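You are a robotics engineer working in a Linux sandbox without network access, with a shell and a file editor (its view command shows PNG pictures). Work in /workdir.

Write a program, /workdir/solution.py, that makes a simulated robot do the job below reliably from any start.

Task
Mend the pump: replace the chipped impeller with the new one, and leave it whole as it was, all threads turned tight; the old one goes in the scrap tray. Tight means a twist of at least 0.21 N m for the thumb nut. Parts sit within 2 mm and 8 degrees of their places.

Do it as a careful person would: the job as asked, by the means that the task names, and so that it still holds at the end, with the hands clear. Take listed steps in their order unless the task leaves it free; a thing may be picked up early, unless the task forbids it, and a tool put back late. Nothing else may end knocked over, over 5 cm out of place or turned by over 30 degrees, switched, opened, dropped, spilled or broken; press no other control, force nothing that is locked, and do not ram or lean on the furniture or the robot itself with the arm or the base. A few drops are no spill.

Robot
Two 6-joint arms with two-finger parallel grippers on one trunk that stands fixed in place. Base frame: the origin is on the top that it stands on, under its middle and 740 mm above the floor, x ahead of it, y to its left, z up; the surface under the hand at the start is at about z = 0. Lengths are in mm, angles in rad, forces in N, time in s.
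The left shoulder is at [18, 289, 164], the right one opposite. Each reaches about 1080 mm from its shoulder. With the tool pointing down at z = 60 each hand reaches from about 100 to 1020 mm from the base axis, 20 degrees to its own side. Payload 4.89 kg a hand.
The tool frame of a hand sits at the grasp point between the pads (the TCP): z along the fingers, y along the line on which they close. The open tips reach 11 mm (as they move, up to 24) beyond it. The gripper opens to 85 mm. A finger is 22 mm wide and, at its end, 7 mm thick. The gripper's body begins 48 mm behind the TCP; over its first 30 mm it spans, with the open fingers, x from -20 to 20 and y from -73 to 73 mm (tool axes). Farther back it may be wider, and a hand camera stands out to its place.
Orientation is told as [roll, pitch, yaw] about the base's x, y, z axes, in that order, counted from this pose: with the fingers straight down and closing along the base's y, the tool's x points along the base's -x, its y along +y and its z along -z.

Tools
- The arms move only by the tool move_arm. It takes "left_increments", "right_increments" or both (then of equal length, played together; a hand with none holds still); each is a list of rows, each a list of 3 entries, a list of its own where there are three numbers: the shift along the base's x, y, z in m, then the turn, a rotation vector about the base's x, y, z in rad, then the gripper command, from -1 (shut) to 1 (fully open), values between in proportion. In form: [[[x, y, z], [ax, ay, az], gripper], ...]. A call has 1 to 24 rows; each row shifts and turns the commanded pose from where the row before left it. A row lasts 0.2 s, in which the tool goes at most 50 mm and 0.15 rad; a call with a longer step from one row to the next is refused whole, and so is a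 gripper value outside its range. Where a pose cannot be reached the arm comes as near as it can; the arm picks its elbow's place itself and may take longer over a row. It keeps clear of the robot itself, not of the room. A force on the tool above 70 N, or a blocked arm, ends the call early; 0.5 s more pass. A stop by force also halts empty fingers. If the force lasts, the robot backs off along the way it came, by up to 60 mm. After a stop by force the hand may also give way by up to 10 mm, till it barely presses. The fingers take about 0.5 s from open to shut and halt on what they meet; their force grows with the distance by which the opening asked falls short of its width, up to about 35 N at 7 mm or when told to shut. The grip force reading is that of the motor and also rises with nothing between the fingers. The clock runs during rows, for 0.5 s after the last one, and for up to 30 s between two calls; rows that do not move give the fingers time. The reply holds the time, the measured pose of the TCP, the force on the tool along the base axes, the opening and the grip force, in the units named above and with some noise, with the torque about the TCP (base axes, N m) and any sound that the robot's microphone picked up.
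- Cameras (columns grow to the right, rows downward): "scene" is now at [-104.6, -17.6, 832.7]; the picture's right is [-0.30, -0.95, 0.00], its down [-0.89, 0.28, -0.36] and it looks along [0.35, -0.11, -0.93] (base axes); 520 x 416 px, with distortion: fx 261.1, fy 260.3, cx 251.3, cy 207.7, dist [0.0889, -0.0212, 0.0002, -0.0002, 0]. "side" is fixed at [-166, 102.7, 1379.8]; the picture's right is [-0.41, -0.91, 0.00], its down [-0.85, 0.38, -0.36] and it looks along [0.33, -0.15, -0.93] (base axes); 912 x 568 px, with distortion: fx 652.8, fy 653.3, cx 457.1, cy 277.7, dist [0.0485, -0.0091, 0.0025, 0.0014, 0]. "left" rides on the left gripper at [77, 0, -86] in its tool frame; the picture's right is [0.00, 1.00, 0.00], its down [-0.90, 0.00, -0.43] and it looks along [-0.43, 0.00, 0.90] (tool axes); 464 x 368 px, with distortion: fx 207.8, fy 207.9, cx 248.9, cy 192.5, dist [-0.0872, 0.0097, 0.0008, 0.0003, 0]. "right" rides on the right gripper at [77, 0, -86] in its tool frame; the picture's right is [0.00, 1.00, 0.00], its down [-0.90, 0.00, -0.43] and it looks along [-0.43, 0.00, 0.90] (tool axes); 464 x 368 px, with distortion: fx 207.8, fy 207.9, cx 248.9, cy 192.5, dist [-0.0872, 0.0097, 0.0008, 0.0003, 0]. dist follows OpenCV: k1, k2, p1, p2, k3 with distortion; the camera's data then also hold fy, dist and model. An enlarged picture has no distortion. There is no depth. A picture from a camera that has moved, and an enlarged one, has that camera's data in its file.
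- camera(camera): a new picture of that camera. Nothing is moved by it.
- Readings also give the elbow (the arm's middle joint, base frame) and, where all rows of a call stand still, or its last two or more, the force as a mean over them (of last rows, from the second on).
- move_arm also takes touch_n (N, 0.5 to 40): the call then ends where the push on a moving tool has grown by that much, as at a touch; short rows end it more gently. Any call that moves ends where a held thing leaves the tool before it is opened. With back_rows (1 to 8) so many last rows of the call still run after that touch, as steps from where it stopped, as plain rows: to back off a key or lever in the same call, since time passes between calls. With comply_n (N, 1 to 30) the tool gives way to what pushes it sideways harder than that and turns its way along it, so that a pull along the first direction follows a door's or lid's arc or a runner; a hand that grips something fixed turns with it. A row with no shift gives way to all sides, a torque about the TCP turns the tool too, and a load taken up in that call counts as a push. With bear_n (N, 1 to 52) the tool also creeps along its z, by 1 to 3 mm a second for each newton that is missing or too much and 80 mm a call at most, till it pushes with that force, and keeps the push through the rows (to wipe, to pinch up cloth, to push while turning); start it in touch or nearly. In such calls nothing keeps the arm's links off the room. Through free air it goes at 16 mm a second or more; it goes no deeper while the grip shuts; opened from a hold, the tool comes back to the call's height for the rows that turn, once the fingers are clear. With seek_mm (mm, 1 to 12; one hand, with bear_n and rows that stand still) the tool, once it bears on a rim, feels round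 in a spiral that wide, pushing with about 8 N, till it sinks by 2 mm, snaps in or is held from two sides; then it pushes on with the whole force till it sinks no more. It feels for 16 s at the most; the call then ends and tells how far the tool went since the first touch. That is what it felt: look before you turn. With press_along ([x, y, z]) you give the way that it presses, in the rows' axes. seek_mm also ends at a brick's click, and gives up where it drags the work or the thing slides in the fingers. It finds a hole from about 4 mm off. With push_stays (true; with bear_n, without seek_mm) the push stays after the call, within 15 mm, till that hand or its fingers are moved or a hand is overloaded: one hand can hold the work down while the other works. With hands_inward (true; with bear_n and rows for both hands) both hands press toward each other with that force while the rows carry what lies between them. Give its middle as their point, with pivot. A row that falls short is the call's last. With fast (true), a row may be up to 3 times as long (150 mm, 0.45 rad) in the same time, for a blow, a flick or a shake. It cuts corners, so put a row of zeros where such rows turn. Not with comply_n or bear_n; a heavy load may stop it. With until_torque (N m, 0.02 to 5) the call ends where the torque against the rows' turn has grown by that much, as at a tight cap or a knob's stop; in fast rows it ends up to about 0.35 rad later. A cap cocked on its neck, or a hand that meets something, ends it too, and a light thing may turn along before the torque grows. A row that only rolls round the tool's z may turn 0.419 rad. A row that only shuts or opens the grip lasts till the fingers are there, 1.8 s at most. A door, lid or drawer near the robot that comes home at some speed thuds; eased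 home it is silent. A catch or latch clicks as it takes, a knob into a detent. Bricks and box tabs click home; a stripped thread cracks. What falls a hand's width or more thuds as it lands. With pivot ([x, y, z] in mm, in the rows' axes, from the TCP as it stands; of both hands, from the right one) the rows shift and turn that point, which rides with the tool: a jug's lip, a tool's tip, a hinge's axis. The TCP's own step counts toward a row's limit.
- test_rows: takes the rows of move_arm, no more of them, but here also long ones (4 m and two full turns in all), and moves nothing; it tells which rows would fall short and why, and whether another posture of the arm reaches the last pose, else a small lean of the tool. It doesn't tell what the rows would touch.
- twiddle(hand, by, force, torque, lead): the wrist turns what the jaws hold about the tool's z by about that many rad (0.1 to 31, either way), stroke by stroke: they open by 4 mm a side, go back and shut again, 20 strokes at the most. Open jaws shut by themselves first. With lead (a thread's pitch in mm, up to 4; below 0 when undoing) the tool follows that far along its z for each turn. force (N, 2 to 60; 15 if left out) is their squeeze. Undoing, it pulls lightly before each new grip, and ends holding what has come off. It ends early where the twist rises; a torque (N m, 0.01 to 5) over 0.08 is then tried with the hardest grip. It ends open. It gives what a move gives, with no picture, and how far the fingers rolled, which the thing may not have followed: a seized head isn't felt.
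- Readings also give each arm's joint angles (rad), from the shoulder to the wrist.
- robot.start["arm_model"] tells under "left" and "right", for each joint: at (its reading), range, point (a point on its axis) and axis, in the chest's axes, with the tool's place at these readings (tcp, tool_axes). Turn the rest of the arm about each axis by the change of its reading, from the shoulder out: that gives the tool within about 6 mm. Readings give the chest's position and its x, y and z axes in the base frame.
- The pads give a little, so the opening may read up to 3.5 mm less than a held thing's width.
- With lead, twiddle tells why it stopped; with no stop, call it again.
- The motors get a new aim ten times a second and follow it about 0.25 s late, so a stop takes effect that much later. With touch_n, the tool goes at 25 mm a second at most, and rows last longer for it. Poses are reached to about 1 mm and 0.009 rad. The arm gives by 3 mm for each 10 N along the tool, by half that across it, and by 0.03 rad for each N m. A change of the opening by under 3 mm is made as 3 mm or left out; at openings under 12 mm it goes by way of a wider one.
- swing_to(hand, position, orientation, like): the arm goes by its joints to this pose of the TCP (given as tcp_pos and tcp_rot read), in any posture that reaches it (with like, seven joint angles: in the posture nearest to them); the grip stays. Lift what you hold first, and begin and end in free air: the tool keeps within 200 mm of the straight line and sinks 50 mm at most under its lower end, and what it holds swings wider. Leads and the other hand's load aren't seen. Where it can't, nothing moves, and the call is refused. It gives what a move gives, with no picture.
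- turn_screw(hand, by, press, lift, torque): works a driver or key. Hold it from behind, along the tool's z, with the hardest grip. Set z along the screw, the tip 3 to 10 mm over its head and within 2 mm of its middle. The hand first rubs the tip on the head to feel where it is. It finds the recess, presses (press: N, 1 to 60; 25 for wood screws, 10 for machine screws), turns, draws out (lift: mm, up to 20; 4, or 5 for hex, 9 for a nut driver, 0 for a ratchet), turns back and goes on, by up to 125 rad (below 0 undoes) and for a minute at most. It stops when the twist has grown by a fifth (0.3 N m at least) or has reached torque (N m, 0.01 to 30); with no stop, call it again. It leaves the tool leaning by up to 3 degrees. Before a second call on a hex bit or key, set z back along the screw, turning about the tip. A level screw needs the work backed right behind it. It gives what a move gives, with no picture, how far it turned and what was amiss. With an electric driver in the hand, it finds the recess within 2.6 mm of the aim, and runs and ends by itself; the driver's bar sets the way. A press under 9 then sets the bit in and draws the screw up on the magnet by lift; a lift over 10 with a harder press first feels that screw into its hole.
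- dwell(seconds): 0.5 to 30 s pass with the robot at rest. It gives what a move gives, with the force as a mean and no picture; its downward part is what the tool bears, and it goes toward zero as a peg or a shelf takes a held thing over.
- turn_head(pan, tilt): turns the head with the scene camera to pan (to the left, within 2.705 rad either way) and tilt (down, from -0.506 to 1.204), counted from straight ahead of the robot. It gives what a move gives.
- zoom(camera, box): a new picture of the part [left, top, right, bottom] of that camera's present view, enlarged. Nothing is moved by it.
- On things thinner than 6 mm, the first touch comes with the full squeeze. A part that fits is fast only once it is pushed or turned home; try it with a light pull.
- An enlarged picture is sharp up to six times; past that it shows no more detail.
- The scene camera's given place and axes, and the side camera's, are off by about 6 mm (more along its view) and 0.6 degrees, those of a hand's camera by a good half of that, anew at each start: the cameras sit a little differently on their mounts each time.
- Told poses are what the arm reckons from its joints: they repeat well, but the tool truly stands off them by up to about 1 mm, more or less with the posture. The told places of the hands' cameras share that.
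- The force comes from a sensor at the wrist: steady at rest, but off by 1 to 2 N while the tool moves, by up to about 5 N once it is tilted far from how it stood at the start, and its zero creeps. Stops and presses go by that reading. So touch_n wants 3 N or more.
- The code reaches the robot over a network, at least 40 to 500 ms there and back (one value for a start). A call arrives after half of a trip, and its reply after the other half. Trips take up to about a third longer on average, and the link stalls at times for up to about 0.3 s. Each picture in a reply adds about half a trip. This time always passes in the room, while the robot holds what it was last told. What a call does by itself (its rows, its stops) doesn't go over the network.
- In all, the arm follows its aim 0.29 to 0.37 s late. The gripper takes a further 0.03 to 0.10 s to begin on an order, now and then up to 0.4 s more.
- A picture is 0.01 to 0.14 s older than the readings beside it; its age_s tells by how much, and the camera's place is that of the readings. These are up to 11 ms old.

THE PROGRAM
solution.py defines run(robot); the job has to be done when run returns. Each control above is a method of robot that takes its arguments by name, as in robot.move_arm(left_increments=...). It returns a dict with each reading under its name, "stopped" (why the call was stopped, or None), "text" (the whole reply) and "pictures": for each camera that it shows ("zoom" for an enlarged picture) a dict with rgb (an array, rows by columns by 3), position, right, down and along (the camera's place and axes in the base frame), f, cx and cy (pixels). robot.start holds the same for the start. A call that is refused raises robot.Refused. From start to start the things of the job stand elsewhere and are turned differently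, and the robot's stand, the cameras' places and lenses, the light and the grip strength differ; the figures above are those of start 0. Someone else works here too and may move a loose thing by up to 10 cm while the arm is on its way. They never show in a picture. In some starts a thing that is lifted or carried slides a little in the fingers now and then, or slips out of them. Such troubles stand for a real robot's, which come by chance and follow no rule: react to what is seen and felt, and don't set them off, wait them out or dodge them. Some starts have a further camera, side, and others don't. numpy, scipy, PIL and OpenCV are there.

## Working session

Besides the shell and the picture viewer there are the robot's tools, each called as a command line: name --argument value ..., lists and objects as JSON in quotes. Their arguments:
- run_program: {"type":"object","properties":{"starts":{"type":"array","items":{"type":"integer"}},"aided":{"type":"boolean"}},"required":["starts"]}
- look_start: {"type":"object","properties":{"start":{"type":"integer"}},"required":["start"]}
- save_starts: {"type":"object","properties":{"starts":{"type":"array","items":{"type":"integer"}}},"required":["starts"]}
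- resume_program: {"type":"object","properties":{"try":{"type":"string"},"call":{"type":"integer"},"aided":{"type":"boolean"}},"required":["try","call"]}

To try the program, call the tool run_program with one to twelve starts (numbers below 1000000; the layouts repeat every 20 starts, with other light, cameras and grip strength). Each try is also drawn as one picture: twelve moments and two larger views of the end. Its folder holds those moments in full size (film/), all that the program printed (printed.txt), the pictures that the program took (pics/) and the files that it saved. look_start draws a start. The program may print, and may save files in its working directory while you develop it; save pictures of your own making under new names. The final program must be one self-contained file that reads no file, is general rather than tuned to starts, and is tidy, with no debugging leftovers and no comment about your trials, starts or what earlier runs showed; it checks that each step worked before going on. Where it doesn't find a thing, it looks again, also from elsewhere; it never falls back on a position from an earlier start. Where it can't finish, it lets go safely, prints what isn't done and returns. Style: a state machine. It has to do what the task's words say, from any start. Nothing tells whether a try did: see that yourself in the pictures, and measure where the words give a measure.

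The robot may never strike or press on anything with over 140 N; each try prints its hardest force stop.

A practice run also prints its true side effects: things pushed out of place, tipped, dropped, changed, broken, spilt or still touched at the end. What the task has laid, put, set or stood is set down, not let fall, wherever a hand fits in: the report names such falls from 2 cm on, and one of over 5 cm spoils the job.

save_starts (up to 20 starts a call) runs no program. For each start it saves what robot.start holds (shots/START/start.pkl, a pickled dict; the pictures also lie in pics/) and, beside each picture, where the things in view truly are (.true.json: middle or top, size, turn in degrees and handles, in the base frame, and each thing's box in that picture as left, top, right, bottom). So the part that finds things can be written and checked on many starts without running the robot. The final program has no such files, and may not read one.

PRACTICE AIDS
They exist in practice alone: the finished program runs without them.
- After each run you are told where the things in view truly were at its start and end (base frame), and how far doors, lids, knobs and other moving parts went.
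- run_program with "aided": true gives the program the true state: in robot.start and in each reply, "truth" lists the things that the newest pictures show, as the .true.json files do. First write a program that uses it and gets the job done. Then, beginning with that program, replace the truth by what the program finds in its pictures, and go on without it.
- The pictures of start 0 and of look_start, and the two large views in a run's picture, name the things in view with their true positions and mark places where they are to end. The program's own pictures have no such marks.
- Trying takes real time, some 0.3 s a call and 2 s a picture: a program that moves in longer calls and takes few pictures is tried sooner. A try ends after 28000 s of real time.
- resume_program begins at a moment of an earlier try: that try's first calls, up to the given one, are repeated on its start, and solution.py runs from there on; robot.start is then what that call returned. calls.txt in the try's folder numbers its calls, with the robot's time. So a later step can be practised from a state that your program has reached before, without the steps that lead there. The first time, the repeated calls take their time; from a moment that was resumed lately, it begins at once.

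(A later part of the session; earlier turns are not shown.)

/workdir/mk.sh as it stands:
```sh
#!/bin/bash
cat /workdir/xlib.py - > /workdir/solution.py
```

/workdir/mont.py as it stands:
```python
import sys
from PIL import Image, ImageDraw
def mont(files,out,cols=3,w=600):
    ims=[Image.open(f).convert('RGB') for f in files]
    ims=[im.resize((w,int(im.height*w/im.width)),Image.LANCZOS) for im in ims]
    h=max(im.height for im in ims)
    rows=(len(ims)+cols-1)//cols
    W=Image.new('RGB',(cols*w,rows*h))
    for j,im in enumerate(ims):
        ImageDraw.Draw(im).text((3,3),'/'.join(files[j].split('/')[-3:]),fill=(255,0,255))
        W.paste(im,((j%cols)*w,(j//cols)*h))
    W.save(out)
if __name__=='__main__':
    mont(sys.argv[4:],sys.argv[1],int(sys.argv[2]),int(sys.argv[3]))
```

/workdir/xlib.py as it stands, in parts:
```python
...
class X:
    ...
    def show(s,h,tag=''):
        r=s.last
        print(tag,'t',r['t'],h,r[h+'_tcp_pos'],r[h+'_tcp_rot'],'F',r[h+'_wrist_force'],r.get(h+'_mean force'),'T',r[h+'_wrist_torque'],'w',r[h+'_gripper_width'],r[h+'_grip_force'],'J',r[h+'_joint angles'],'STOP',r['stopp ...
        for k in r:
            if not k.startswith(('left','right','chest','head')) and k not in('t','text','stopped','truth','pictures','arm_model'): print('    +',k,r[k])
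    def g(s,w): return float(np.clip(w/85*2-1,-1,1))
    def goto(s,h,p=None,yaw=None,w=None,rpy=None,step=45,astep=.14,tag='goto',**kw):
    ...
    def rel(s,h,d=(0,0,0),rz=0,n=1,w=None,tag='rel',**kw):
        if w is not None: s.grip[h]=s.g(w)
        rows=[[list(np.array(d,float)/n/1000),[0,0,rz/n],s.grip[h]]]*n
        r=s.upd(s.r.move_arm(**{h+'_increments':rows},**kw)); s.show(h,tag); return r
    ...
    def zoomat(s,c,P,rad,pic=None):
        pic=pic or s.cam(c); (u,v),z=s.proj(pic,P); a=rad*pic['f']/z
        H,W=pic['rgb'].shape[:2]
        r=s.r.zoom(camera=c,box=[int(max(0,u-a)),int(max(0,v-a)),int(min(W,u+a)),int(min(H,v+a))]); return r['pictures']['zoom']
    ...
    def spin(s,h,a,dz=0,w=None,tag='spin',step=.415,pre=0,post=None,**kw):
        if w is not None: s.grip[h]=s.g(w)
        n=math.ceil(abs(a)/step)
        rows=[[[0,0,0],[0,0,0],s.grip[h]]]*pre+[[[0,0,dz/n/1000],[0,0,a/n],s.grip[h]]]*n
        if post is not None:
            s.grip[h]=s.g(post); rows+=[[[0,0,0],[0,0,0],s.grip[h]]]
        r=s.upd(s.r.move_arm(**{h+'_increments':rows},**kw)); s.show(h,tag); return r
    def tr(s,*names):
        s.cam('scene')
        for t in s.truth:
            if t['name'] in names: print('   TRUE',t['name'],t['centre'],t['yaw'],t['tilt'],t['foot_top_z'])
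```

```bash
cd /workdir; d=$(ls -d runs/* | tail -1); echo $d; cat $d/printed.txt; cat $d/calls.txt | tail -n 5; python3 mont.py /tmp/a.png 4 464 $(ls $d/pics/*{zoom,right}.png | sort | tail -n 4)
```

```text
runs/006_start0
spin t 232.0 right [266.5, -26.7, 167.2] [0.002, -0.007, 0.009] F [0.4, -0.4, -0.9] None T [0.05, 0.05, 0.0] w 27.6 35.1 J [0.782, -0.061, 0.0, 2.108, 2.053, 1.573, 0.773] STOP None
goto t 233.3 right [299.2, -130.0, 169.8] [0.002, 0.0, -0.002] F [0.5, 0.6, -0.2] None T [-0.11, 0.1, 0.01] w 27.6 34.4 J [0.517, -0.25, 0.0, 2.251, 2.004, 1.571, 0.517] STOP None
goto t 234.7 right [300.7, -130.2, 45.8] [0.002, -0.002, 0.0] F [0.4, 0.1, -0.3] None T [-0.01, 0.06, 0.01] w 27.6 34.5 J [0.513, 0.002, 0.0, 2.445, 2.45, 1.571, 0.515] STOP None
rel t 236.3 right [300.8, -129.8, 36.4] [0.002, -0.002, -0.002] F [0.8, 0.5, 1.1] None T [-0.05, 0.06, 0.02] w 27.6 34.8 J [0.515, 0.03, 0.0, 2.456, 2.487, 1.571, 0.515] STOP stopped in row 5 (right hand): the force on the tool changed by as much as was asked; the commanded pose now lies on the row's line, as far along as the tool got
    + stopped in row 5 (right hand) the force on the tool changed by as much as was asked; the commanded pose now lies on the row's line, as far along as the tool got
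rel t 237.7 right [300.7, -129.8, 36.4] [0.002, -0.002, -0.002] F [0.4, 0.2, 0.2] [0.4, 0.32, 0.53] T [-0.03, 0.05, 0.02] w 27.6 35.4 J [0.515, 0.03, 0.0, 2.456, 2.485, 1.571, 0.515] STOP None
rel t 238.8 right [300.7, -129.8, 36.4] [0.002, -0.002, 0.0] F [0.5, 0.4, 0.2] [0.33, 0.3, 0.32] T [-0.06, 0.07, 0.03] w 42.0 0.1 J [0.515, 0.03, 0.0, 2.456, 2.487, 1.571, 0.515] STOP None
rel t 240.0 right [300.3, -130.0, 86.3] [0.002, -0.002, -0.002] F [0.9, 0.3, -0.4] None T [-0.05, 0.13, 0.0] w 42.0 0.1 J [0.515, -0.101, 0.0, 2.393, 2.293, 1.571, 0.515] STOP None
   TRUE thumb nut [256.0, 80.0, 104.0] -85.0 0 [90.0, 117.0]
   TRUE thumb nut [301.0, -130.0, 14.0] -173.0 0 [0.0, 28.0]
goto t 241.7 right [300.0, -129.8, 170.4] [0.0, 0.004, -0.002] F [0.6, -0.2, -0.7] None T [0.02, 0.09, 0.0] w 42.0 0.0 J [0.515, -0.248, 0.0, 2.248, 1.998, 1.569, 0.515] STOP None
goto t 245.2 right [257.4, 79.9, 170.3] [0.002, 0.0, -1.901] F [1.0, -0.6, -0.3] None T [0.07, 0.13, 0.01] w 42.0 0.1 J [0.944, 0.161, 0.0, 1.862, 2.023, 1.573, 2.843] STOP None
goto t 246.2 right [255.7, 80.5, 125.7] [0.001, 0.0, -1.899] F [0.2, -0.3, 0.8] None T [0.02, 0.03, 0.01] w 42.0 0.2 J [0.948, 0.215, 0.0, 1.927, 2.142, 1.573, 2.845] STOP None
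spin t 250.1 right [256.2, 80.4, 126.8] [-0.002, 0.002, -2.484] F [1.3, 0.3, -2.8] None T [-0.03, 0.14, -0.01] w 28.0 34.4 J [0.944, 0.211, 0.0, 1.927, 2.14, 1.569, -2.855] STOP None
rel t 251.5 right [256.2, 80.4, 126.8] [-0.002, 0.002, -2.484] F [0.7, -0.6, -0.1] None T [-0.05, 0.15, 0.03] w 28.0 34.8 J [0.944, 0.211, 0.0, 1.927, 2.14, 1.569, -2.855] STOP stopped in row 3 (right hand): the force on the tool changed by as much as was asked; the commanded pose now lies on the row's line, as far along as the tool got
    + stopped in row 3 (right hand) the force on the tool changed by as much as was asked; the commanded pose now lies on the row's line, as far along as the tool got
   TRUE thumb nut [256.0, 80.0, 105.0] -118.0 0 [91.0, 118.0]
   TRUE thumb nut [301.0, -130.0, 14.0] -173.0 0 [0.0, 28.0]
rel t 252.7 right [256.2, 80.4, 126.8] [-0.002, 0.002, -2.484] F [0.1, -1.5, 5.3] None T [-0.07, 0.18, 0.03] w 28.0 35.3 J [0.944, 0.211, 0.0, 1.927, 2.14, 1.569, -2.855] STOP None
spin t 257.0 right [255.3, 80.8, 124.4] [-0.007, 0.0, -1.899] F [0.8, 0.0, 0.2] None T [-0.01, 0.12, 0.02] w 38.4 0.0 J [0.944, 0.216, 0.0, 1.927, 2.142, 1.564, 2.841] STOP None
spin t 261.9 right [256.2, 80.4, 125.6] [-0.004, 0.0, -2.478] F [0.4, 0.4, -3.5] None T [0.02, -0.03, 0.03] w 27.6 34.5 J [0.944, 0.213, 0.0, 1.927, 2.142, 1.567, -2.861] STOP None
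rel t 263.3 right [256.2, 80.4, 125.6] [-0.004, 0.0, -2.478] F [-1.0, -1.1, 0.0] None T [-0.03, -0.02, 0.04] w 27.6 34.8 J [0.944, 0.213, 0.0, 1.927, 2.142, 1.567, -2.861] STOP stopped in row 3 (right hand): the force on the tool changed by as much as was asked; the commanded pose now lies on the row's line, as far along as the tool got
    + stopped in row 3 (right hand) the force on the tool changed by as much as was asked; the commanded pose now lies on the row's line, as far along as the tool got
   TRUE thumb nut [256.0, 80.0, 106.0] -151.0 0 [92.0, 119.0]
   TRUE thumb nut [301.0, -130.0, 14.0] -173.0 0 [0.0, 28.0]
rel t 264.4 right [256.2, 80.4, 125.6] [-0.004, 0.0, -2.478] F [-0.9, -1.6, 4.9] None T [-0.05, 0.03, 0.03] w 27.6 34.6 J [0.944, 0.213, 0.0, 1.927, 2.142, 1.567, -2.861] STOP None
spin t 269.7 right [255.3, 80.5, 122.7] [-0.007, -0.004, -1.897] F [-0.1, 0.6, 0.9] None T [-0.09, -0.01, 0.01] w 37.9 0.0 J [0.944, 0.22, 0.0, 1.929, 2.143, 1.566, 2.841] STOP None
spin t 273.7 right [256.1, 80.1, 124.0] [-0.003, -0.004, -2.478] F [0.2, -0.4, 0.9] None T [-0.02, 0.03, -0.03] w 27.6 34.9 J [0.944, 0.216, 0.0, 1.929, 2.143, 1.567, -2.862] STOP None
rel t 274.9 right [256.1, 80.1, 124.0] [-0.003, -0.004, -2.478] F [0.3, -0.1, 0.0] None T [-0.05, 0.06, 0.02] w 27.6 34.7 J [0.944, 0.216, 0.0, 1.929, 2.143, 1.567, -2.861] STOP stopped in row 3 (right hand): the force on the tool changed by as much as was asked; the commanded pose now lies on the row's line, as far along as the tool got
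    + stopped in row 3 (right hand) the force on the tool changed by as much as was asked; the commanded pose now lies on the row's line, as far along as the tool got
   TRUE thumb nut [256.0, 80.0, 106.0] 175.0 0 [93.0, 120.0]
   TRUE thumb nut [301.0, -130.0, 14.0] -173.0 0 [0.0, 28.0]
rel t 276.0 right [256.1, 80.1, 124.0] [-0.003, -0.004, -2.478] F [-0.2, -0.8, 5.5] None T [-0.12, 0.1, 0.02] w 27.6 34.9 J [0.944, 0.216, 0.0, 1.929, 2.143, 1.567, -2.861] STOP None
spin t 280.4 right [255.6, 80.6, 121.6] [-0.005, -0.006, -1.897] F [0.4, 0.3, 0.2] None T [-0.05, 0.07, 0.0] w 37.9 0.1 J [0.944, 0.222, 0.0, 1.929, 2.145, 1.567, 2.841] STOP None
spin t 285.3 right [256.2, 80.5, 122.6] [-0.003, -0.003, -2.482] F [0.9, 0.5, -3.4] None T [0.02, 0.06, 0.02] w 27.2 35.3 J [0.942, 0.22, 0.0, 1.929, 2.145, 1.566, -2.857] STOP None
rel t 286.7 right [256.2, 80.5, 122.6] [-0.003, -0.003, -2.482] F [-0.4, -1.1, -0.1] None T [-0.02, 0.05, 0.02] w 27.2 35.5 J [0.942, 0.22, 0.0, 1.929, 2.145, 1.566, -2.857] STOP stopped in row 3 (right hand): the force on the tool changed by as much as was asked; the commanded pose now lies on the row's line, as far along as the tool got
    + stopped in row 3 (right hand) the force on the tool changed by as much as was asked; the commanded pose now lies on the row's line, as far along as the tool got
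   TRUE thumb nut [256.0, 80.0, 107.0] 142.0 0 [94.0, 121.0]
   TRUE thumb nut [301.0, -130.0, 14.0] -173.0 0 [0.0, 28.0]
rel t 287.8 right [256.2, 80.5, 122.6] [-0.003, -0.003, -2.482] F [-0.5, -1.7, 4.6] None T [-0.02, 0.09, 0.03] w 27.2 34.6 J [0.942, 0.22, 0.0, 1.929, 2.145, 1.566, -2.857] STOP None
spin t 293.1 right [255.7, 80.6, 120.5] [-0.003, -0.005, -1.895] F [0.8, -0.1, 0.4] None T [0.01, 0.11, 0.02] w 37.9 0.0 J [0.946, 0.223, 0.0, 1.929, 2.147, 1.569, 2.84] STOP None
spin t 297.1 right [256.3, 80.7, 121.1] [-0.002, -0.004, -2.477] F [3.0, -0.9, 0.0] None T [-0.11, 0.0, 0.0] w 27.6 34.6 J [0.944, 0.222, 0.0, 1.93, 2.149, 1.567, -2.862] STOP None
rel t 298.5 right [256.4, 80.7, 121.1] [-0.002, -0.004, -2.478] F [-0.3, 0.2, -0.1] None T [-0.12, -0.05, 0.04] w 27.6 34.7 J [0.944, 0.222, 0.0, 1.93, 2.149, 1.567, -2.861] STOP stopped in row 3 (right hand): the force on the tool changed by as much as was asked; the commanded pose now lies on the row's line, as far along as the tool got
    + stopped in row 3 (right hand) the force on the tool changed by as much as was asked; the commanded pose now lies on the row's line, as far along as the tool got
   TRUE thumb nut [256.0, 80.0, 108.0] 108.0 0 [95.0, 122.0]
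   TRUE thumb nut [301.0, -130.0, 14.0] -173.0 0 [0.0, 28.0]
rel t 299.6 right [256.3, 80.7, 121.1] [-0.001, -0.004, -2.48] F [2.3, -2.2, 4.7] None T [-0.08, 0.03, 0.04] w 27.6 34.6 J [0.944, 0.222, 0.0, 1.93, 2.149, 1.569, -2.859] STOP None
spin t 304.0 right [255.4, 80.1, 119.0] [-0.002, -0.003, -1.899] F [0.3, -0.3, 0.4] None T [0.02, 0.04, 0.01] w 37.9 0.1 J [0.946, 0.225, 0.0, 1.932, 2.154, 1.571, 2.845] STOP None
spin t 307.9 right [255.9, 80.2, 120.1] [-0.004, -0.005, -2.48] F [0.2, -0.3, -3.4] None T [-0.01, 0.0, -0.02] w 27.2 34.5 J [0.944, 0.223, 0.0, 1.932, 2.152, 1.567, -2.861] STOP None
rel t 309.3 right [255.9, 80.2, 120.0] [-0.004, -0.005, -2.48] F [-0.1, -0.5, -0.2] None T [-0.05, 0.05, 0.02] w 27.2 35.0 J [0.944, 0.223, 0.0, 1.932, 2.152, 1.567, -2.861] STOP stopped in row 3 (right hand): the force on the tool changed by as much as was asked; the commanded pose now lies on the row's line, as far along as the tool got
    + stopped in row 3 (right hand) the force on the tool changed by as much as was asked; the commanded pose now lies on the row's line, as far along as the tool got
   TRUE thumb nut [256.0, 80.0, 109.0] 75.0 0 [95.0, 123.0]
   TRUE thumb nut [301.0, -130.0, 14.0] -173.0 0 [0.0, 28.0]
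rel t 310.4 right [255.9, 80.2, 120.0] [-0.004, -0.004, -2.48] F [-0.9, -1.4, 4.1] None T [-0.06, 0.02, 0.03] w 27.2 35.0 J [0.944, 0.223, 0.0, 1.932, 2.152, 1.567, -2.861] STOP None
spin t 314.9 right [255.9, 80.2, 117.9] [-0.003, -0.004, -1.895] F [0.9, 0.4, 0.8] None T [-0.07, 0.14, 0.03] w 37.9 0.0 J [0.944, 0.225, 0.0, 1.934, 2.155, 1.567, 2.84] STOP None
spin t 318.9 right [255.6, 80.6, 119.6] [-0.002, -0.004, -2.482] F [0.8, -1.1, 0.3] None T [0.0, 0.12, 0.01] w 27.6 34.6 J [0.944, 0.223, 0.0, 1.932, 2.154, 1.569, -2.857] STOP None
rel t 320.2 right [255.9, 80.6, 122.3] [-0.002, -0.004, -2.483] F [0.2, 0.2, 0.1] None T [-0.04, 0.03, 0.0] w 27.6 34.7 J [0.944, 0.22, 0.0, 1.929, 2.145, 1.567, -2.855] STOP None
   TRUE thumb nut [256.0, 81.0, 113.0] 41.0 0 [100.0, 127.0]
   TRUE thumb nut [301.0, -130.0, 14.0] -173.0 0 [0.0, 28.0]
rel t 321.8 right [255.5, 80.3, 152.8] [-0.002, -0.004, -2.483] F [0.9, -0.1, -0.5] None T [0.01, 0.14, -0.01] w 27.6 34.6 J [0.944, 0.18, 0.0, 1.888, 2.065, 1.567, -2.855] STOP None
74 320.2 s move_arm
75 320.3 s camera
76 321.8 s move_arm
77 321.9 s camera
78 322.0 s zoom
```

View /tmp/a.png

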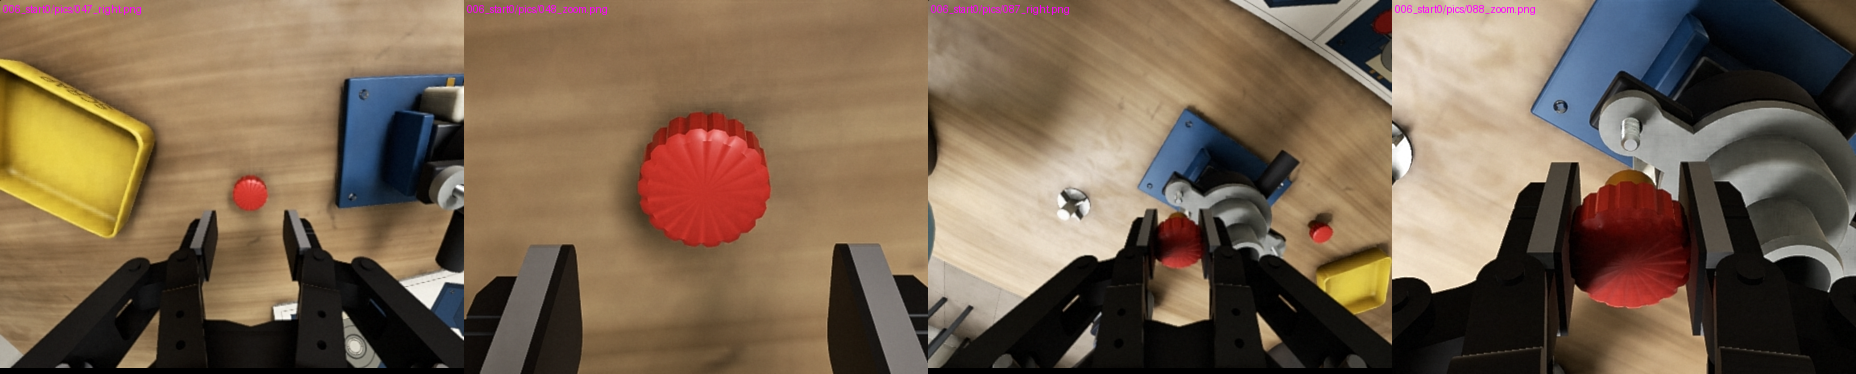

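```bash
cd /workdir; cat >> xlib.py <<'EOF'
    def views(s,h,P,rad,z,yaws=(0,),back=50):
        for a in yaws:
            s.goto(h,[P[0]+back*math.cos(a),P[1]+back*math.sin(a),z],a,tag='view')
            s.zoomat(h,P,rad)
EOF
sed -i "s/,'STOP',r\['stopped'\])/,'STOP',(r['stopped'] or '')[:70])/; s/if not k.startswith(('left','right','chest','head'))/if not k.startswith(('left','right','chest','head','stopped'))/; s/,'J',r\[h+'_joint angles'\]/,'J6',r[h+'_joint angles'][6]/" xlib.py
./mk.sh <<'EOF'
def run(robot):
    x=X(robot); h='right'; x.grip[h]=-1
    x.spin(h,-3.8)
    x.goto(h,[256,80,180],0)
    x.goto(h,[340,-90,180],0)
    x.goto(h,[340,-90,40],0)
    x.rel(h,[0,0,-25],n=5,touch_n=3)
    x.rel(h,w=42,n=1)
    x.goto(h,[340,-90,180],0)
    x.goto(h,[261,27,180],0.087,w=50)
    x.zoomat(h,[261,27,100],80)
    x.goto(h,[261,27,136],0.087)
    x.rel(h,w=0,n=1)
    x.zoomat(h,[261,27,100],80)
    x.rel(h,[0,0,12],n=6)
    x.rel(h,[0,0,50],n=3)
    x.zoomat(h,[261,27,130],80); x.tr('pump cover','fluff strainer')
    x.goto(h,[300,190,200],0.087)
    x.goto(h,[300,190,65],0.087)
    x.rel(h,[0,0,-25],n=5,touch_n=3)
    x.rel(h,w=50,n=1)
    x.goto(h,[300,190,190],0.087,w=85)
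    x.zoomat(h,[300,190,20],80); x.tr('pump cover','fluff strainer')
    x.views(h,[261,27,90],70,150,(0,),back=70)
    x.views(h,[261,27,90],40,150,(0,1.57,-1.57),back=0)
EOF
```

```text
(no output)
```

resume_program --try "006_start0" --call 76 --aided true

```text
start 0: the program ran to its end; ended at 361 s after 39 calls; force stops 0; side effects: none; picture: runs/007_start0/film.png
truly, at the start (base frame, mm): new impeller middle [125.0, 156.0, 16.0], turned -28.0 degrees; fluff strainer middle [261.0, 27.0, 91.0], turned -85.0 degrees; pump cover middle [261.0, 27.0, 108.0], turned -85.0 degrees; thumb nut middle [256.0, 80.0, 104.0], turned -85.0 degrees; thumb nut middle [266.0, -27.0, 104.0], turned -85.0 degrees; chipped impeller middle [261.0, 27.0, 80.0], turned -85.0 degrees; pump scrap top [268.0, -287.0, 4.0], turned -120.0 degrees; pump leaflet middle [513.0, 126.0, 133.0], turned -76.0 degrees
truly, at the end (base frame, mm): new impeller middle [125.0, 156.0, 16.0], turned -28.0 degrees; fluff strainer middle [261.0, 27.0, 91.0], turned -84.0 degrees; pump cover middle [299.0, 189.0, 24.0], turned -85.0 degrees; thumb nut middle [339.0, -90.0, 14.0], turned -176.0 degrees; thumb nut middle [301.0, -130.0, 14.0], turned -173.0 degrees; chipped impeller middle [261.0, 27.0, 80.0], turned -85.0 degrees; pump scrap top [268.0, -287.0, 4.0], turned -120.0 degrees; pump leaflet middle [513.0, 126.0, 133.0], turned -76.0 degrees; scrap tray middle [268.0, -287.0, 14.0], turned -120.0 degrees
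l t 331.6 right [339.4, -90.0, 23.7] [0.003, 0.002, 0.002] F [1.2, -0.2, 0.9] [1.14, -0.11, 1.14] T [0.02, 0.18, 0.02] w 42.0 0.0 J6 0.548 STOP 
goto t 333.2 right [340.2, -89.7, 180.6] [0.003, 0.002, 0.002] F [0.4, 0.3, -0.7] None T [-0.05, 0.08, 0.0] w 42.0 0.0 J6 0.548 STOP 
goto t 334.8 right [260.5, 27.5, 179.8] [-0.005, -0.009, 0.085] F [0.9, -0.5, 0.6] None T [0.07, 0.13, 0.01] w 50.0 0.0 J6 0.792 STOP 
goto t 336.1 right [262.1, 26.7, 136.2] [0.001, 0.004, 0.085] F [0.4, -0.1, 0.7] None T [0.0, 0.06, 0.01] w 50.0 0.1 J6 0.782 STOP 
rel t 337.2 right [262.0, 26.7, 136.5] [0.001, 0.002, 0.085] F [0.1, -0.6, 2.0] [0.38, -0.25, 1.47] T [0.04, 0.05, 0.01] w 27.6 34.6 J6 0.782 STOP 
rel t 339.5 right [261.7, 26.6, 147.9] [0.001, 0.002, 0.085] F [0.7, 0.0, -0.7] None T [0.0, 0.1, 0.0] w 27.6 34.7 J6 0.782 STOP 
rel t 340.8 right [262.0, 26.6, 197.8] [0.001, 0.002, 0.085] F [0.4, -0.5, -0.7] None T [0.06, 0.07, 0.0] w 27.6 34.9 J6 0.782 STOP 
   TRUE fluff strainer [261.0, 27.0, 91.0] -84.0 0 [80.0, 102.0]
   TRUE pump cover [261.0, 27.0, 169.0] -85.0 0 [145.0, 193.0]
goto t 342.9 right [300.0, 190.2, 199.6] [0.001, 0.002, 0.085] F [0.2, -0.4, -0.4] None T [0.05, 0.01, 0.02] w 27.6 35.1 J6 0.904 STOP 
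goto t 344.2 right [300.1, 190.1, 65.4] [0.001, 0.002, 0.085] F [0.5, -0.2, -0.4] None T [0.01, 0.07, 0.02] w 27.6 34.6 J6 0.904 STOP 
rel t 345.8 right [299.7, 189.5, 52.4] [0.001, 0.002, 0.085] F [0.5, -0.3, 2.2] None T [-0.27, 0.07, -0.01] w 27.6 35.6 J6 0.904 STOP stopped in row 5 (right hand): the force on the tool changed by as muc
rel t 347.0 right [299.7, 189.5, 52.3] [0.002, 0.002, 0.094] F [0.6, -0.2, 0.1] [0.38, -0.27, 0.22] T [0.01, 0.08, 0.02] w 49.6 0.1 J6 0.895 STOP 
goto t 348.5 right [300.0, 190.2, 190.1] [0.002, 0.002, 0.086] F [0.4, -0.4, -0.3] None T [0.04, 0.07, 0.0] w 85.3 0.0 J6 0.904 STOP 
   TRUE fluff strainer [261.0, 27.0, 91.0] -84.0 0 [80.0, 102.0]
   TRUE pump cover [299.0, 189.0, 24.0] -85.0 0 [0.0, 48.0]
view t 350.6 right [331.4, 26.8, 150.0] [0.002, 0.0, -0.002] F [0.1, 0.2, 0.2] None T [-0.05, 0.04, 0.01] w 85.3 0.0 J6 0.766 STOP 
view t 352.1 right [261.0, 27.1, 149.9] [-0.002, -0.004, 0.0] F [0.1, 0.5, -0.1] None T [-0.07, 0.03, 0.02] w 85.3 0.1 J6 0.874 STOP 
view t 355.5 right [261.0, 27.0, 149.7] [-0.007, 0.002, 1.574] F [0.6, -0.4, 0.8] None T [0.05, 0.1, 0.01] w 85.3 0.1 J6 -0.7 STOP 
view t 360.2 right [260.7, 28.4, 150.0] [0.005, 0.005, -2.344] F [1.0, 0.2, 0.4] None T [-0.06, 0.13, 0.01] w 85.3 0.0 J6 -3.063 STOP
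```

```bash
cd /workdir; d=$(ls -d runs/* | tail -1); echo $d; cat $d/calls.txt | tail -n 1; python3 mont.py /tmp/a.png 4 464 $(ls $d/pics/*zoom.png | sort | tail -n 8)
```

```text
runs/007_start0
115 360.5 s zoom
```

View /tmp/a.png

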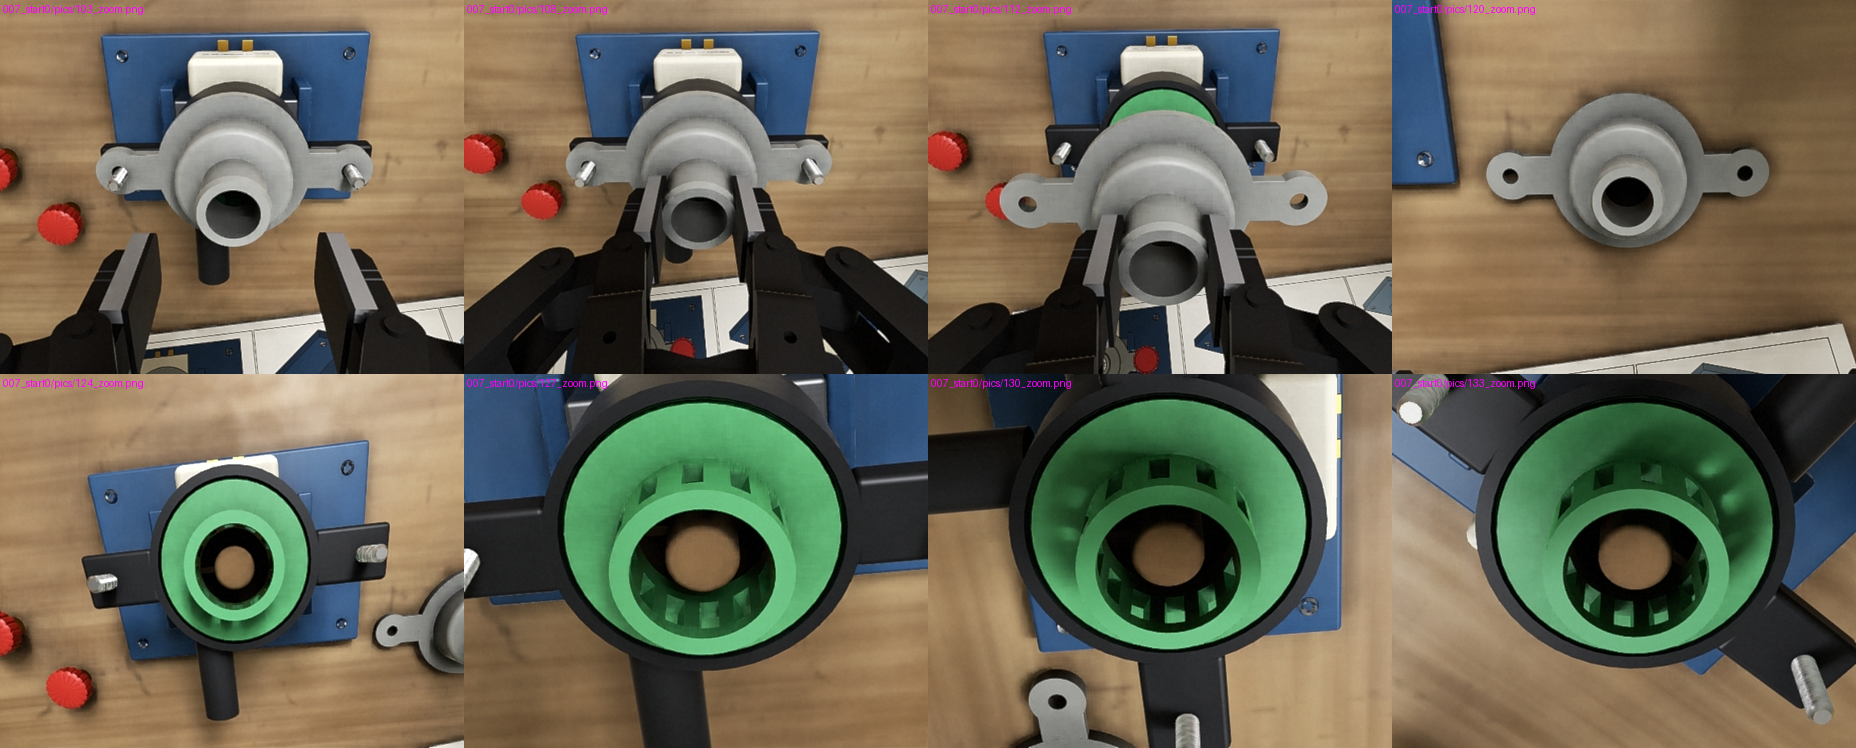

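```bash
cd /workdir; tail -n 14 runs/007_start0/calls.txt | tr '\n' ';'; ./mk.sh <<'EOF'
def run(robot):
    x=X(robot); h='right'; x.grip[h]=1
    x.goto(h,[261,27,150],0.087,w=55)
    x.goto(h,[261,27,112],0.087)
    x.rel(h,w=0,n=1)
    x.zoomat(h,[261,27,90],50)
    x.rel(h,[0,0,12],n=6)
    x.rel(h,[0,0,50],n=3)
    x.zoomat(h,[261,27,150],60); x.tr('chipped impeller','fluff strainer')
    x.goto(h,[170,-110,180],0.087)
    x.goto(h,[170,-110,45],0.087)
    x.rel(h,[0,0,-25],n=5,touch_n=3)
    x.rel(h,w=55,n=1)
    x.goto(h,[170,-110,150],0.087,w=85)
    x.zoomat(h,[170,-110,20],60); x.tr('chipped impeller','fluff strainer')
    x.views(h,[261,27,85],40,150,(0,),back=70)
    x.views(h,[261,27,85],40,150,(1.57,0),back=0)
    x.goto(h,[261,27,150],0.087,w=30)
    x.goto(h,[261,27,108],0.087,touch_n=5)
    x.rel(h,w=0,n=1)
    x.zoomat(h,[261,27,90],40)
    for i in range(6): x.rel(h,[0,0,2],n=3)
    x.rel(h,[0,0,50],n=3)
    x.zoomat(h,[261,27,150],40); x.tr('chipped impeller','fluff strainer')
    x.goto(h,[261,-200,180],0.087)
    x.goto('left',[261+70,27,300],0)
    x.views('left',[261,27,75],35,140,(0,),back=70)
    x.views('left',[261,27,75],30,140,(0,1.57),back=0)
    x.goto('left',[261,150,250],0)
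    robot.zoom(camera='side',box=[355,265,455,365])
EOF
```

```text
102 348.8 s zoom;103 348.9 s camera;104 350.6 s move_arm;105 350.7 s camera;106 350.8 s zoom;107 352.1 s move_arm;108 352.2 s camera;109 352.3 s zoom;110 355.5 s move_arm;111 355.6 s camera;112 355.8 s zoom;113 360.2 s move_arm;114 360.3 s camera;115 360.5 s zoom;
```

resume_program --try "007_start0" --call 107 --aided true

```text
start 0: the program ran to its end; ended at 407 s after 55 calls; force stops 0; side effects: pump impeller old is still touched; picture: runs/008_start0/film.png
truly, at the start (base frame, mm): new impeller middle [125.0, 156.0, 16.0], turned -28.0 degrees; fluff strainer middle [261.0, 27.0, 91.0], turned -85.0 degrees; pump cover middle [261.0, 27.0, 108.0], turned -85.0 degrees; thumb nut middle [256.0, 80.0, 104.0], turned -85.0 degrees; thumb nut middle [266.0, -27.0, 104.0], turned -85.0 degrees; chipped impeller middle [261.0, 27.0, 80.0], turned -85.0 degrees; pump scrap top [268.0, -287.0, 4.0], turned -120.0 degrees; pump leaflet middle [513.0, 126.0, 133.0], turned -76.0 degrees
truly, at the end (base frame, mm): new impeller middle [125.0, 156.0, 16.0], turned -28.0 degrees; fluff strainer middle [172.0, -110.0, 11.0], turned -84.0 degrees; pump cover middle [299.0, 189.0, 24.0], turned -85.0 degrees; thumb nut middle [339.0, -90.0, 14.0], turned -176.0 degrees; thumb nut middle [301.0, -130.0, 14.0], turned -173.0 degrees; chipped impeller middle [261.0, -200.0, 150.0], turned -84.0 degrees; pump scrap top [268.0, -287.0, 4.0], turned -120.0 degrees; scrap tray middle [268.0, -287.0, 14.0], turned -120.0 degrees; pump leaflet middle [513.0, 126.0, 133.0], turned -76.0 degrees
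, -0.007, 1.566] F [1.3, 0.2, 0.0] None T [-0.04, 0.19, 0.02] w 85.3 0.0 J6 -0.698 STOP 
view t 376.1 right [261.2, 27.5, 150.4] [0.004, 0.002, 0.0] F [1.1, 0.4, -0.3] None T [-0.06, 0.16, 0.02] w 85.3 0.1 J6 0.869 STOP 
goto t 378.0 right [261.0, 26.4, 149.1] [-0.007, 0.005, 0.086] F [0.7, 0.5, 0.4] None T [-0.08, 0.1, 0.01] w 30.0 0.1 J6 0.785 STOP 
goto t 380.4 right [261.4, 27.7, 109.0] [0.002, 0.002, 0.085] F [0.0, 0.0, 0.5] None T [-0.02, 0.0, 0.02] w 30.0 0.1 J6 0.785 STOP 
rel t 381.6 right [261.1, 27.1, 109.0] [0.004, 0.002, 0.085] F [0.7, 2.2, 0.2] [0.63, 1.46, 0.09] T [0.03, 0.0, 0.02] w 16.0 34.5 J6 0.784 STOP 
rel t 383.3 right [261.1, 27.2, 109.0] [0.004, 0.002, 0.085] F [0.8, 1.3, -6.0] None T [-0.02, 0.01, 0.02] w 16.0 34.7 J6 0.785 STOP 
rel t 384.6 right [261.2, 27.1, 109.9] [0.002, 0.002, 0.085] F [0.9, 0.4, -10.0] None T [-0.03, 0.09, 0.02] w 16.0 34.5 J6 0.785 STOP 
rel t 386.0 right [261.2, 27.2, 111.6] [0.002, 0.002, 0.085] F [0.5, -0.3, -9.8] None T [0.04, 0.05, 0.02] w 16.0 34.6 J6 0.785 STOP 
rel t 387.3 right [261.3, 26.9, 113.8] [0.002, 0.002, 0.085] F [1.2, 0.2, -9.7] None T [-0.01, 0.15, 0.01] w 16.0 35.3 J6 0.785 STOP 
rel t 388.7 right [261.3, 27.3, 116.4] [0.002, 0.002, 0.085] F [1.1, 0.6, -8.7] None T [-0.05, 0.15, 0.01] w 16.0 34.4 J6 0.785 STOP 
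rel t 390.0 right [261.3, 27.4, 120.3] [0.002, 0.002, 0.085] F [0.9, 0.2, -3.3] None T [-0.01, 0.08, 0.0] w 16.0 34.2 J6 0.785 STOP 
rel t 391.4 right [261.2, 27.4, 171.9] [0.002, 0.002, 0.085] F [1.1, -0.1, -0.8] None T [0.0, 0.17, 0.0] w 16.0 35.0 J6 0.785 STOP 
   TRUE fluff strainer [172.0, -110.0, 11.0] -84.0 0 [0.0, 22.0]
   TRUE chipped impeller [261.0, 27.0, 142.0] -85.0 1 [127.0, 158.0]
goto t 393.8 right [260.5, -199.7, 178.9] [0.002, -0.003, 0.094] F [0.6, 1.3, 0.1] None T [-0.2, 0.1, 0.01] w 16.0 34.9 J6 0.272 STOP 
goto t 396.6 left [329.8, 26.9, 300.9] [0.004, -0.002, 0.002] F [0.1, 0.6, -0.1] None T [-0.1, -0.01, 0.01] w 85.3 0.0 J6 0.686 STOP 
view t 398.1 left [331.4, 26.9, 139.7] [0.0, 0.002, 0.002] F [-0.3, 0.4, 0.5] None T [-0.04, -0.05, 0.0] w 85.3 0.1 J6 0.682 STOP 
view t 399.6 left [260.8, 27.5, 139.5] [-0.002, -0.002, 0.002] F [0.2, 0.1, -0.2] None T [-0.01, -0.01, 0.0] w 85.3 0.1 J6 0.791 STOP 
view t 403.1 left [261.3, 27.4, 139.9] [0.002, 0.0, 1.567] F [-0.1, 0.1, -0.2] None T [-0.02, -0.02, 0.0] w 85.3 0.1 J6 2.354 STOP 
goto t 406.6 left [261.6, 149.4, 250.7] [-0.007, -0.002, 0.0] F [0.0, 0.1, -0.3] None T [0.0, -0.02, 0.0] w 85.3 0.0 J6 0.517 STOP
```

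```bash
cd /workdir; d=$(ls -d runs/* | tail -1); echo $d; head -n 24 $d/printed.txt; cat $d/calls.txt | tail -n 1; python3 mont.py /tmp/a.png 4 464 $(ls $d/pics/*zoom.png | sort | tail -n 12)
```

```text
runs/008_start0
goto t 353.0 right [261.3, 27.3, 149.8] [-0.002, 0.0, 0.089] F [0.7, 0.1, 0.3] None T [-0.01, 0.1, 0.02] w 55.2 0.1 J6 0.782 STOP 
goto t 354.0 right [260.0, 26.6, 112.6] [-0.004, 0.0, 0.089] F [0.4, 0.4, 0.6] None T [-0.06, 0.06, 0.03] w 55.2 0.1 J6 0.785 STOP 
rel t 355.8 right [260.2, 26.5, 112.6] [-0.004, 0.0, 0.089] F [0.8, 0.3, 0.5] [0.5, -0.02, 0.89] T [-0.05, 0.1, 0.03] w 36.0 34.7 J6 0.784 STOP 
rel t 358.1 right [260.4, 27.1, 124.6] [-0.004, 0.0, 0.089] F [0.8, -0.5, -0.8] None T [0.05, 0.13, 0.0] w 36.0 34.4 J6 0.785 STOP 
rel t 359.4 right [260.3, 26.8, 174.7] [-0.002, 0.0, 0.089] F [0.9, -0.4, 0.0] None T [0.04, 0.14, 0.0] w 36.0 35.2 J6 0.785 STOP 
   TRUE fluff strainer [261.0, 27.0, 153.0] -84.0 0 [142.0, 164.0]
   TRUE chipped impeller [261.0, 27.0, 80.0] -85.0 0 [64.0, 95.0]
goto t 361.5 right [169.8, -110.1, 179.0] [-0.002, 0.0, 0.08] F [0.8, 1.0, -0.5] None T [-0.16, 0.13, 0.01] w 36.0 34.8 J6 0.731 STOP 
goto t 362.8 right [170.6, -110.5, 45.5] [0.0, -0.002, 0.089] F [0.0, 0.0, 0.1] None T [-0.01, 0.01, 0.03] w 36.0 34.4 J6 0.719 STOP 
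rel t 364.4 right [170.9, -110.3, 32.5] [-0.002, -0.002, 0.089] F [1.0, 0.8, 0.8] None T [-0.13, 0.14, 0.02] w 36.0 34.5 J6 0.721 STOP stopped in row 5 (right hand): the force on the tool changed by as muc
rel t 365.6 right [170.9, -110.3, 32.4] [0.0, -0.002, 0.089] F [1.0, 0.7, 0.9] [0.97, 0.55, 1.24] T [-0.1, 0.14, 0.02] w 55.2 0.1 J6 0.719 STOP 
goto t 366.9 right [169.9, -109.9, 149.9] [0.001, 0.006, 0.089] F [0.7, 0.5, -1.1] None T [-0.09, 0.12, 0.0] w 85.3 0.2 J6 0.717 STOP 
   TRUE fluff strainer [172.0, -110.0, 11.0] -84.0 0 [0.0, 22.0]
   TRUE chipped impeller [261.0, 27.0, 80.0] -85.0 0 [64.0, 95.0]
view t 369.2 right [330.8, 27.9, 149.9] [0.0, 0.0, 0.002] F [-0.3, -0.3, 0.8] None T [0.03, -0.05, 0.01] w 85.3 0.1 J6 0.766 STOP 
view t 372.6 right [260.7, 25.5, 149.7] [0.0, -0.007, 1.566] F [1.3, 0.2, 0.0] None T [-0.04, 0.19, 0.02] w 85.3 0.0 J6 -0.698 STOP 
view t 376.1 right [261.2, 27.5, 150.4] [0.004, 0.002, 0.0] F [1.1, 0.4, -0.3] None T [-0.06, 0.16, 0.02] w 85.3 0.1 J6 0.869 STOP 
goto t 378.0 right [261.0, 26.4, 149.1] [-0.007, 0.005, 0.086] F [0.7, 0.5, 0.4] None T [-0.08, 0.1, 0.01] w 30.0 0.1 J6 0.785 STOP 
goto t 380.4 right [261.4, 27.7, 109.0] [0.002, 0.002, 0.085] F [0.0, 0.0, 0.5] None T [-0.02, 0.0, 0.02] w 30.0 0.1 J6 0.785 STOP 
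rel t 381.6 right [261.1, 27.1, 109.0] [0.004, 0.002, 0.085] F [0.7, 2.2, 0.2] [0.63, 1.46, 0.09] T [0.03, 0.0, 0.02] w 16.0 34.5 J6 0.784 STOP 
rel t 383.3 right [261.1, 27.2, 109.0] [0.004, 0.002, 0.085] F [0.8, 1.3, -6.0] None T [-0.02, 0.01, 0.02] w 16.0 34.7 J6 0.785 STOP 
rel t 384.6 right [261.2, 27.1, 109.9] [0.002, 0.002, 0.085] F [0.9, 0.4, -10.0] None T [-0.03, 0.09, 0.02] w 16.0 34.5 J6 0.785 STOP 
rel t 386.0 right [261.2, 27.2, 111.6] [0.002, 0.002, 0.085] F [0.5, -0.3, -9.8] None T [0.04, 0.05, 0.02] w 16.0 34.6 J6 0.785 STOP 
rel t 387.3 right [261.3, 26.9, 113.8] [0.002, 0.002, 0.085] F [1.2, 0.2, -9.7] None T [-0.01, 0.15, 0.01] w 16.0 35.3 J6 0.785 STOP 
162 406.7 s zoom
```

View /tmp/a.png

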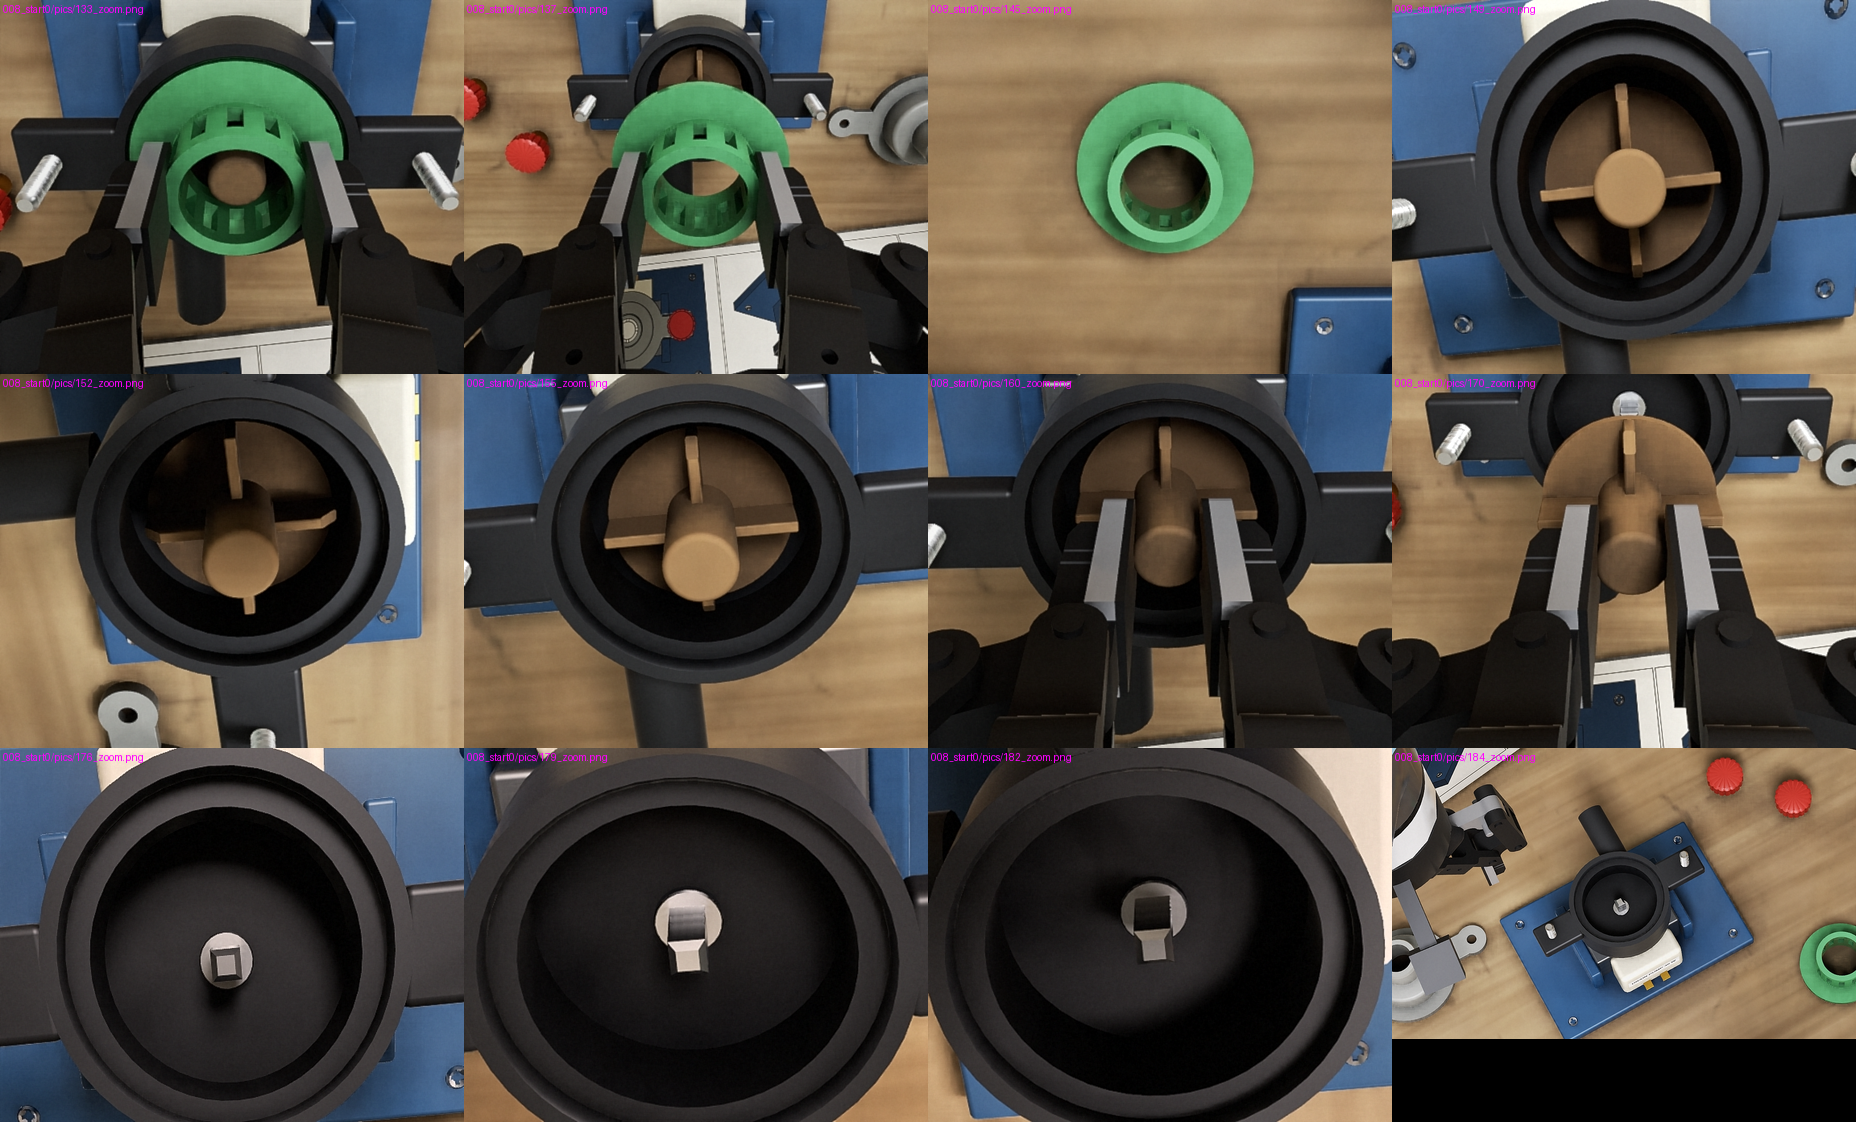

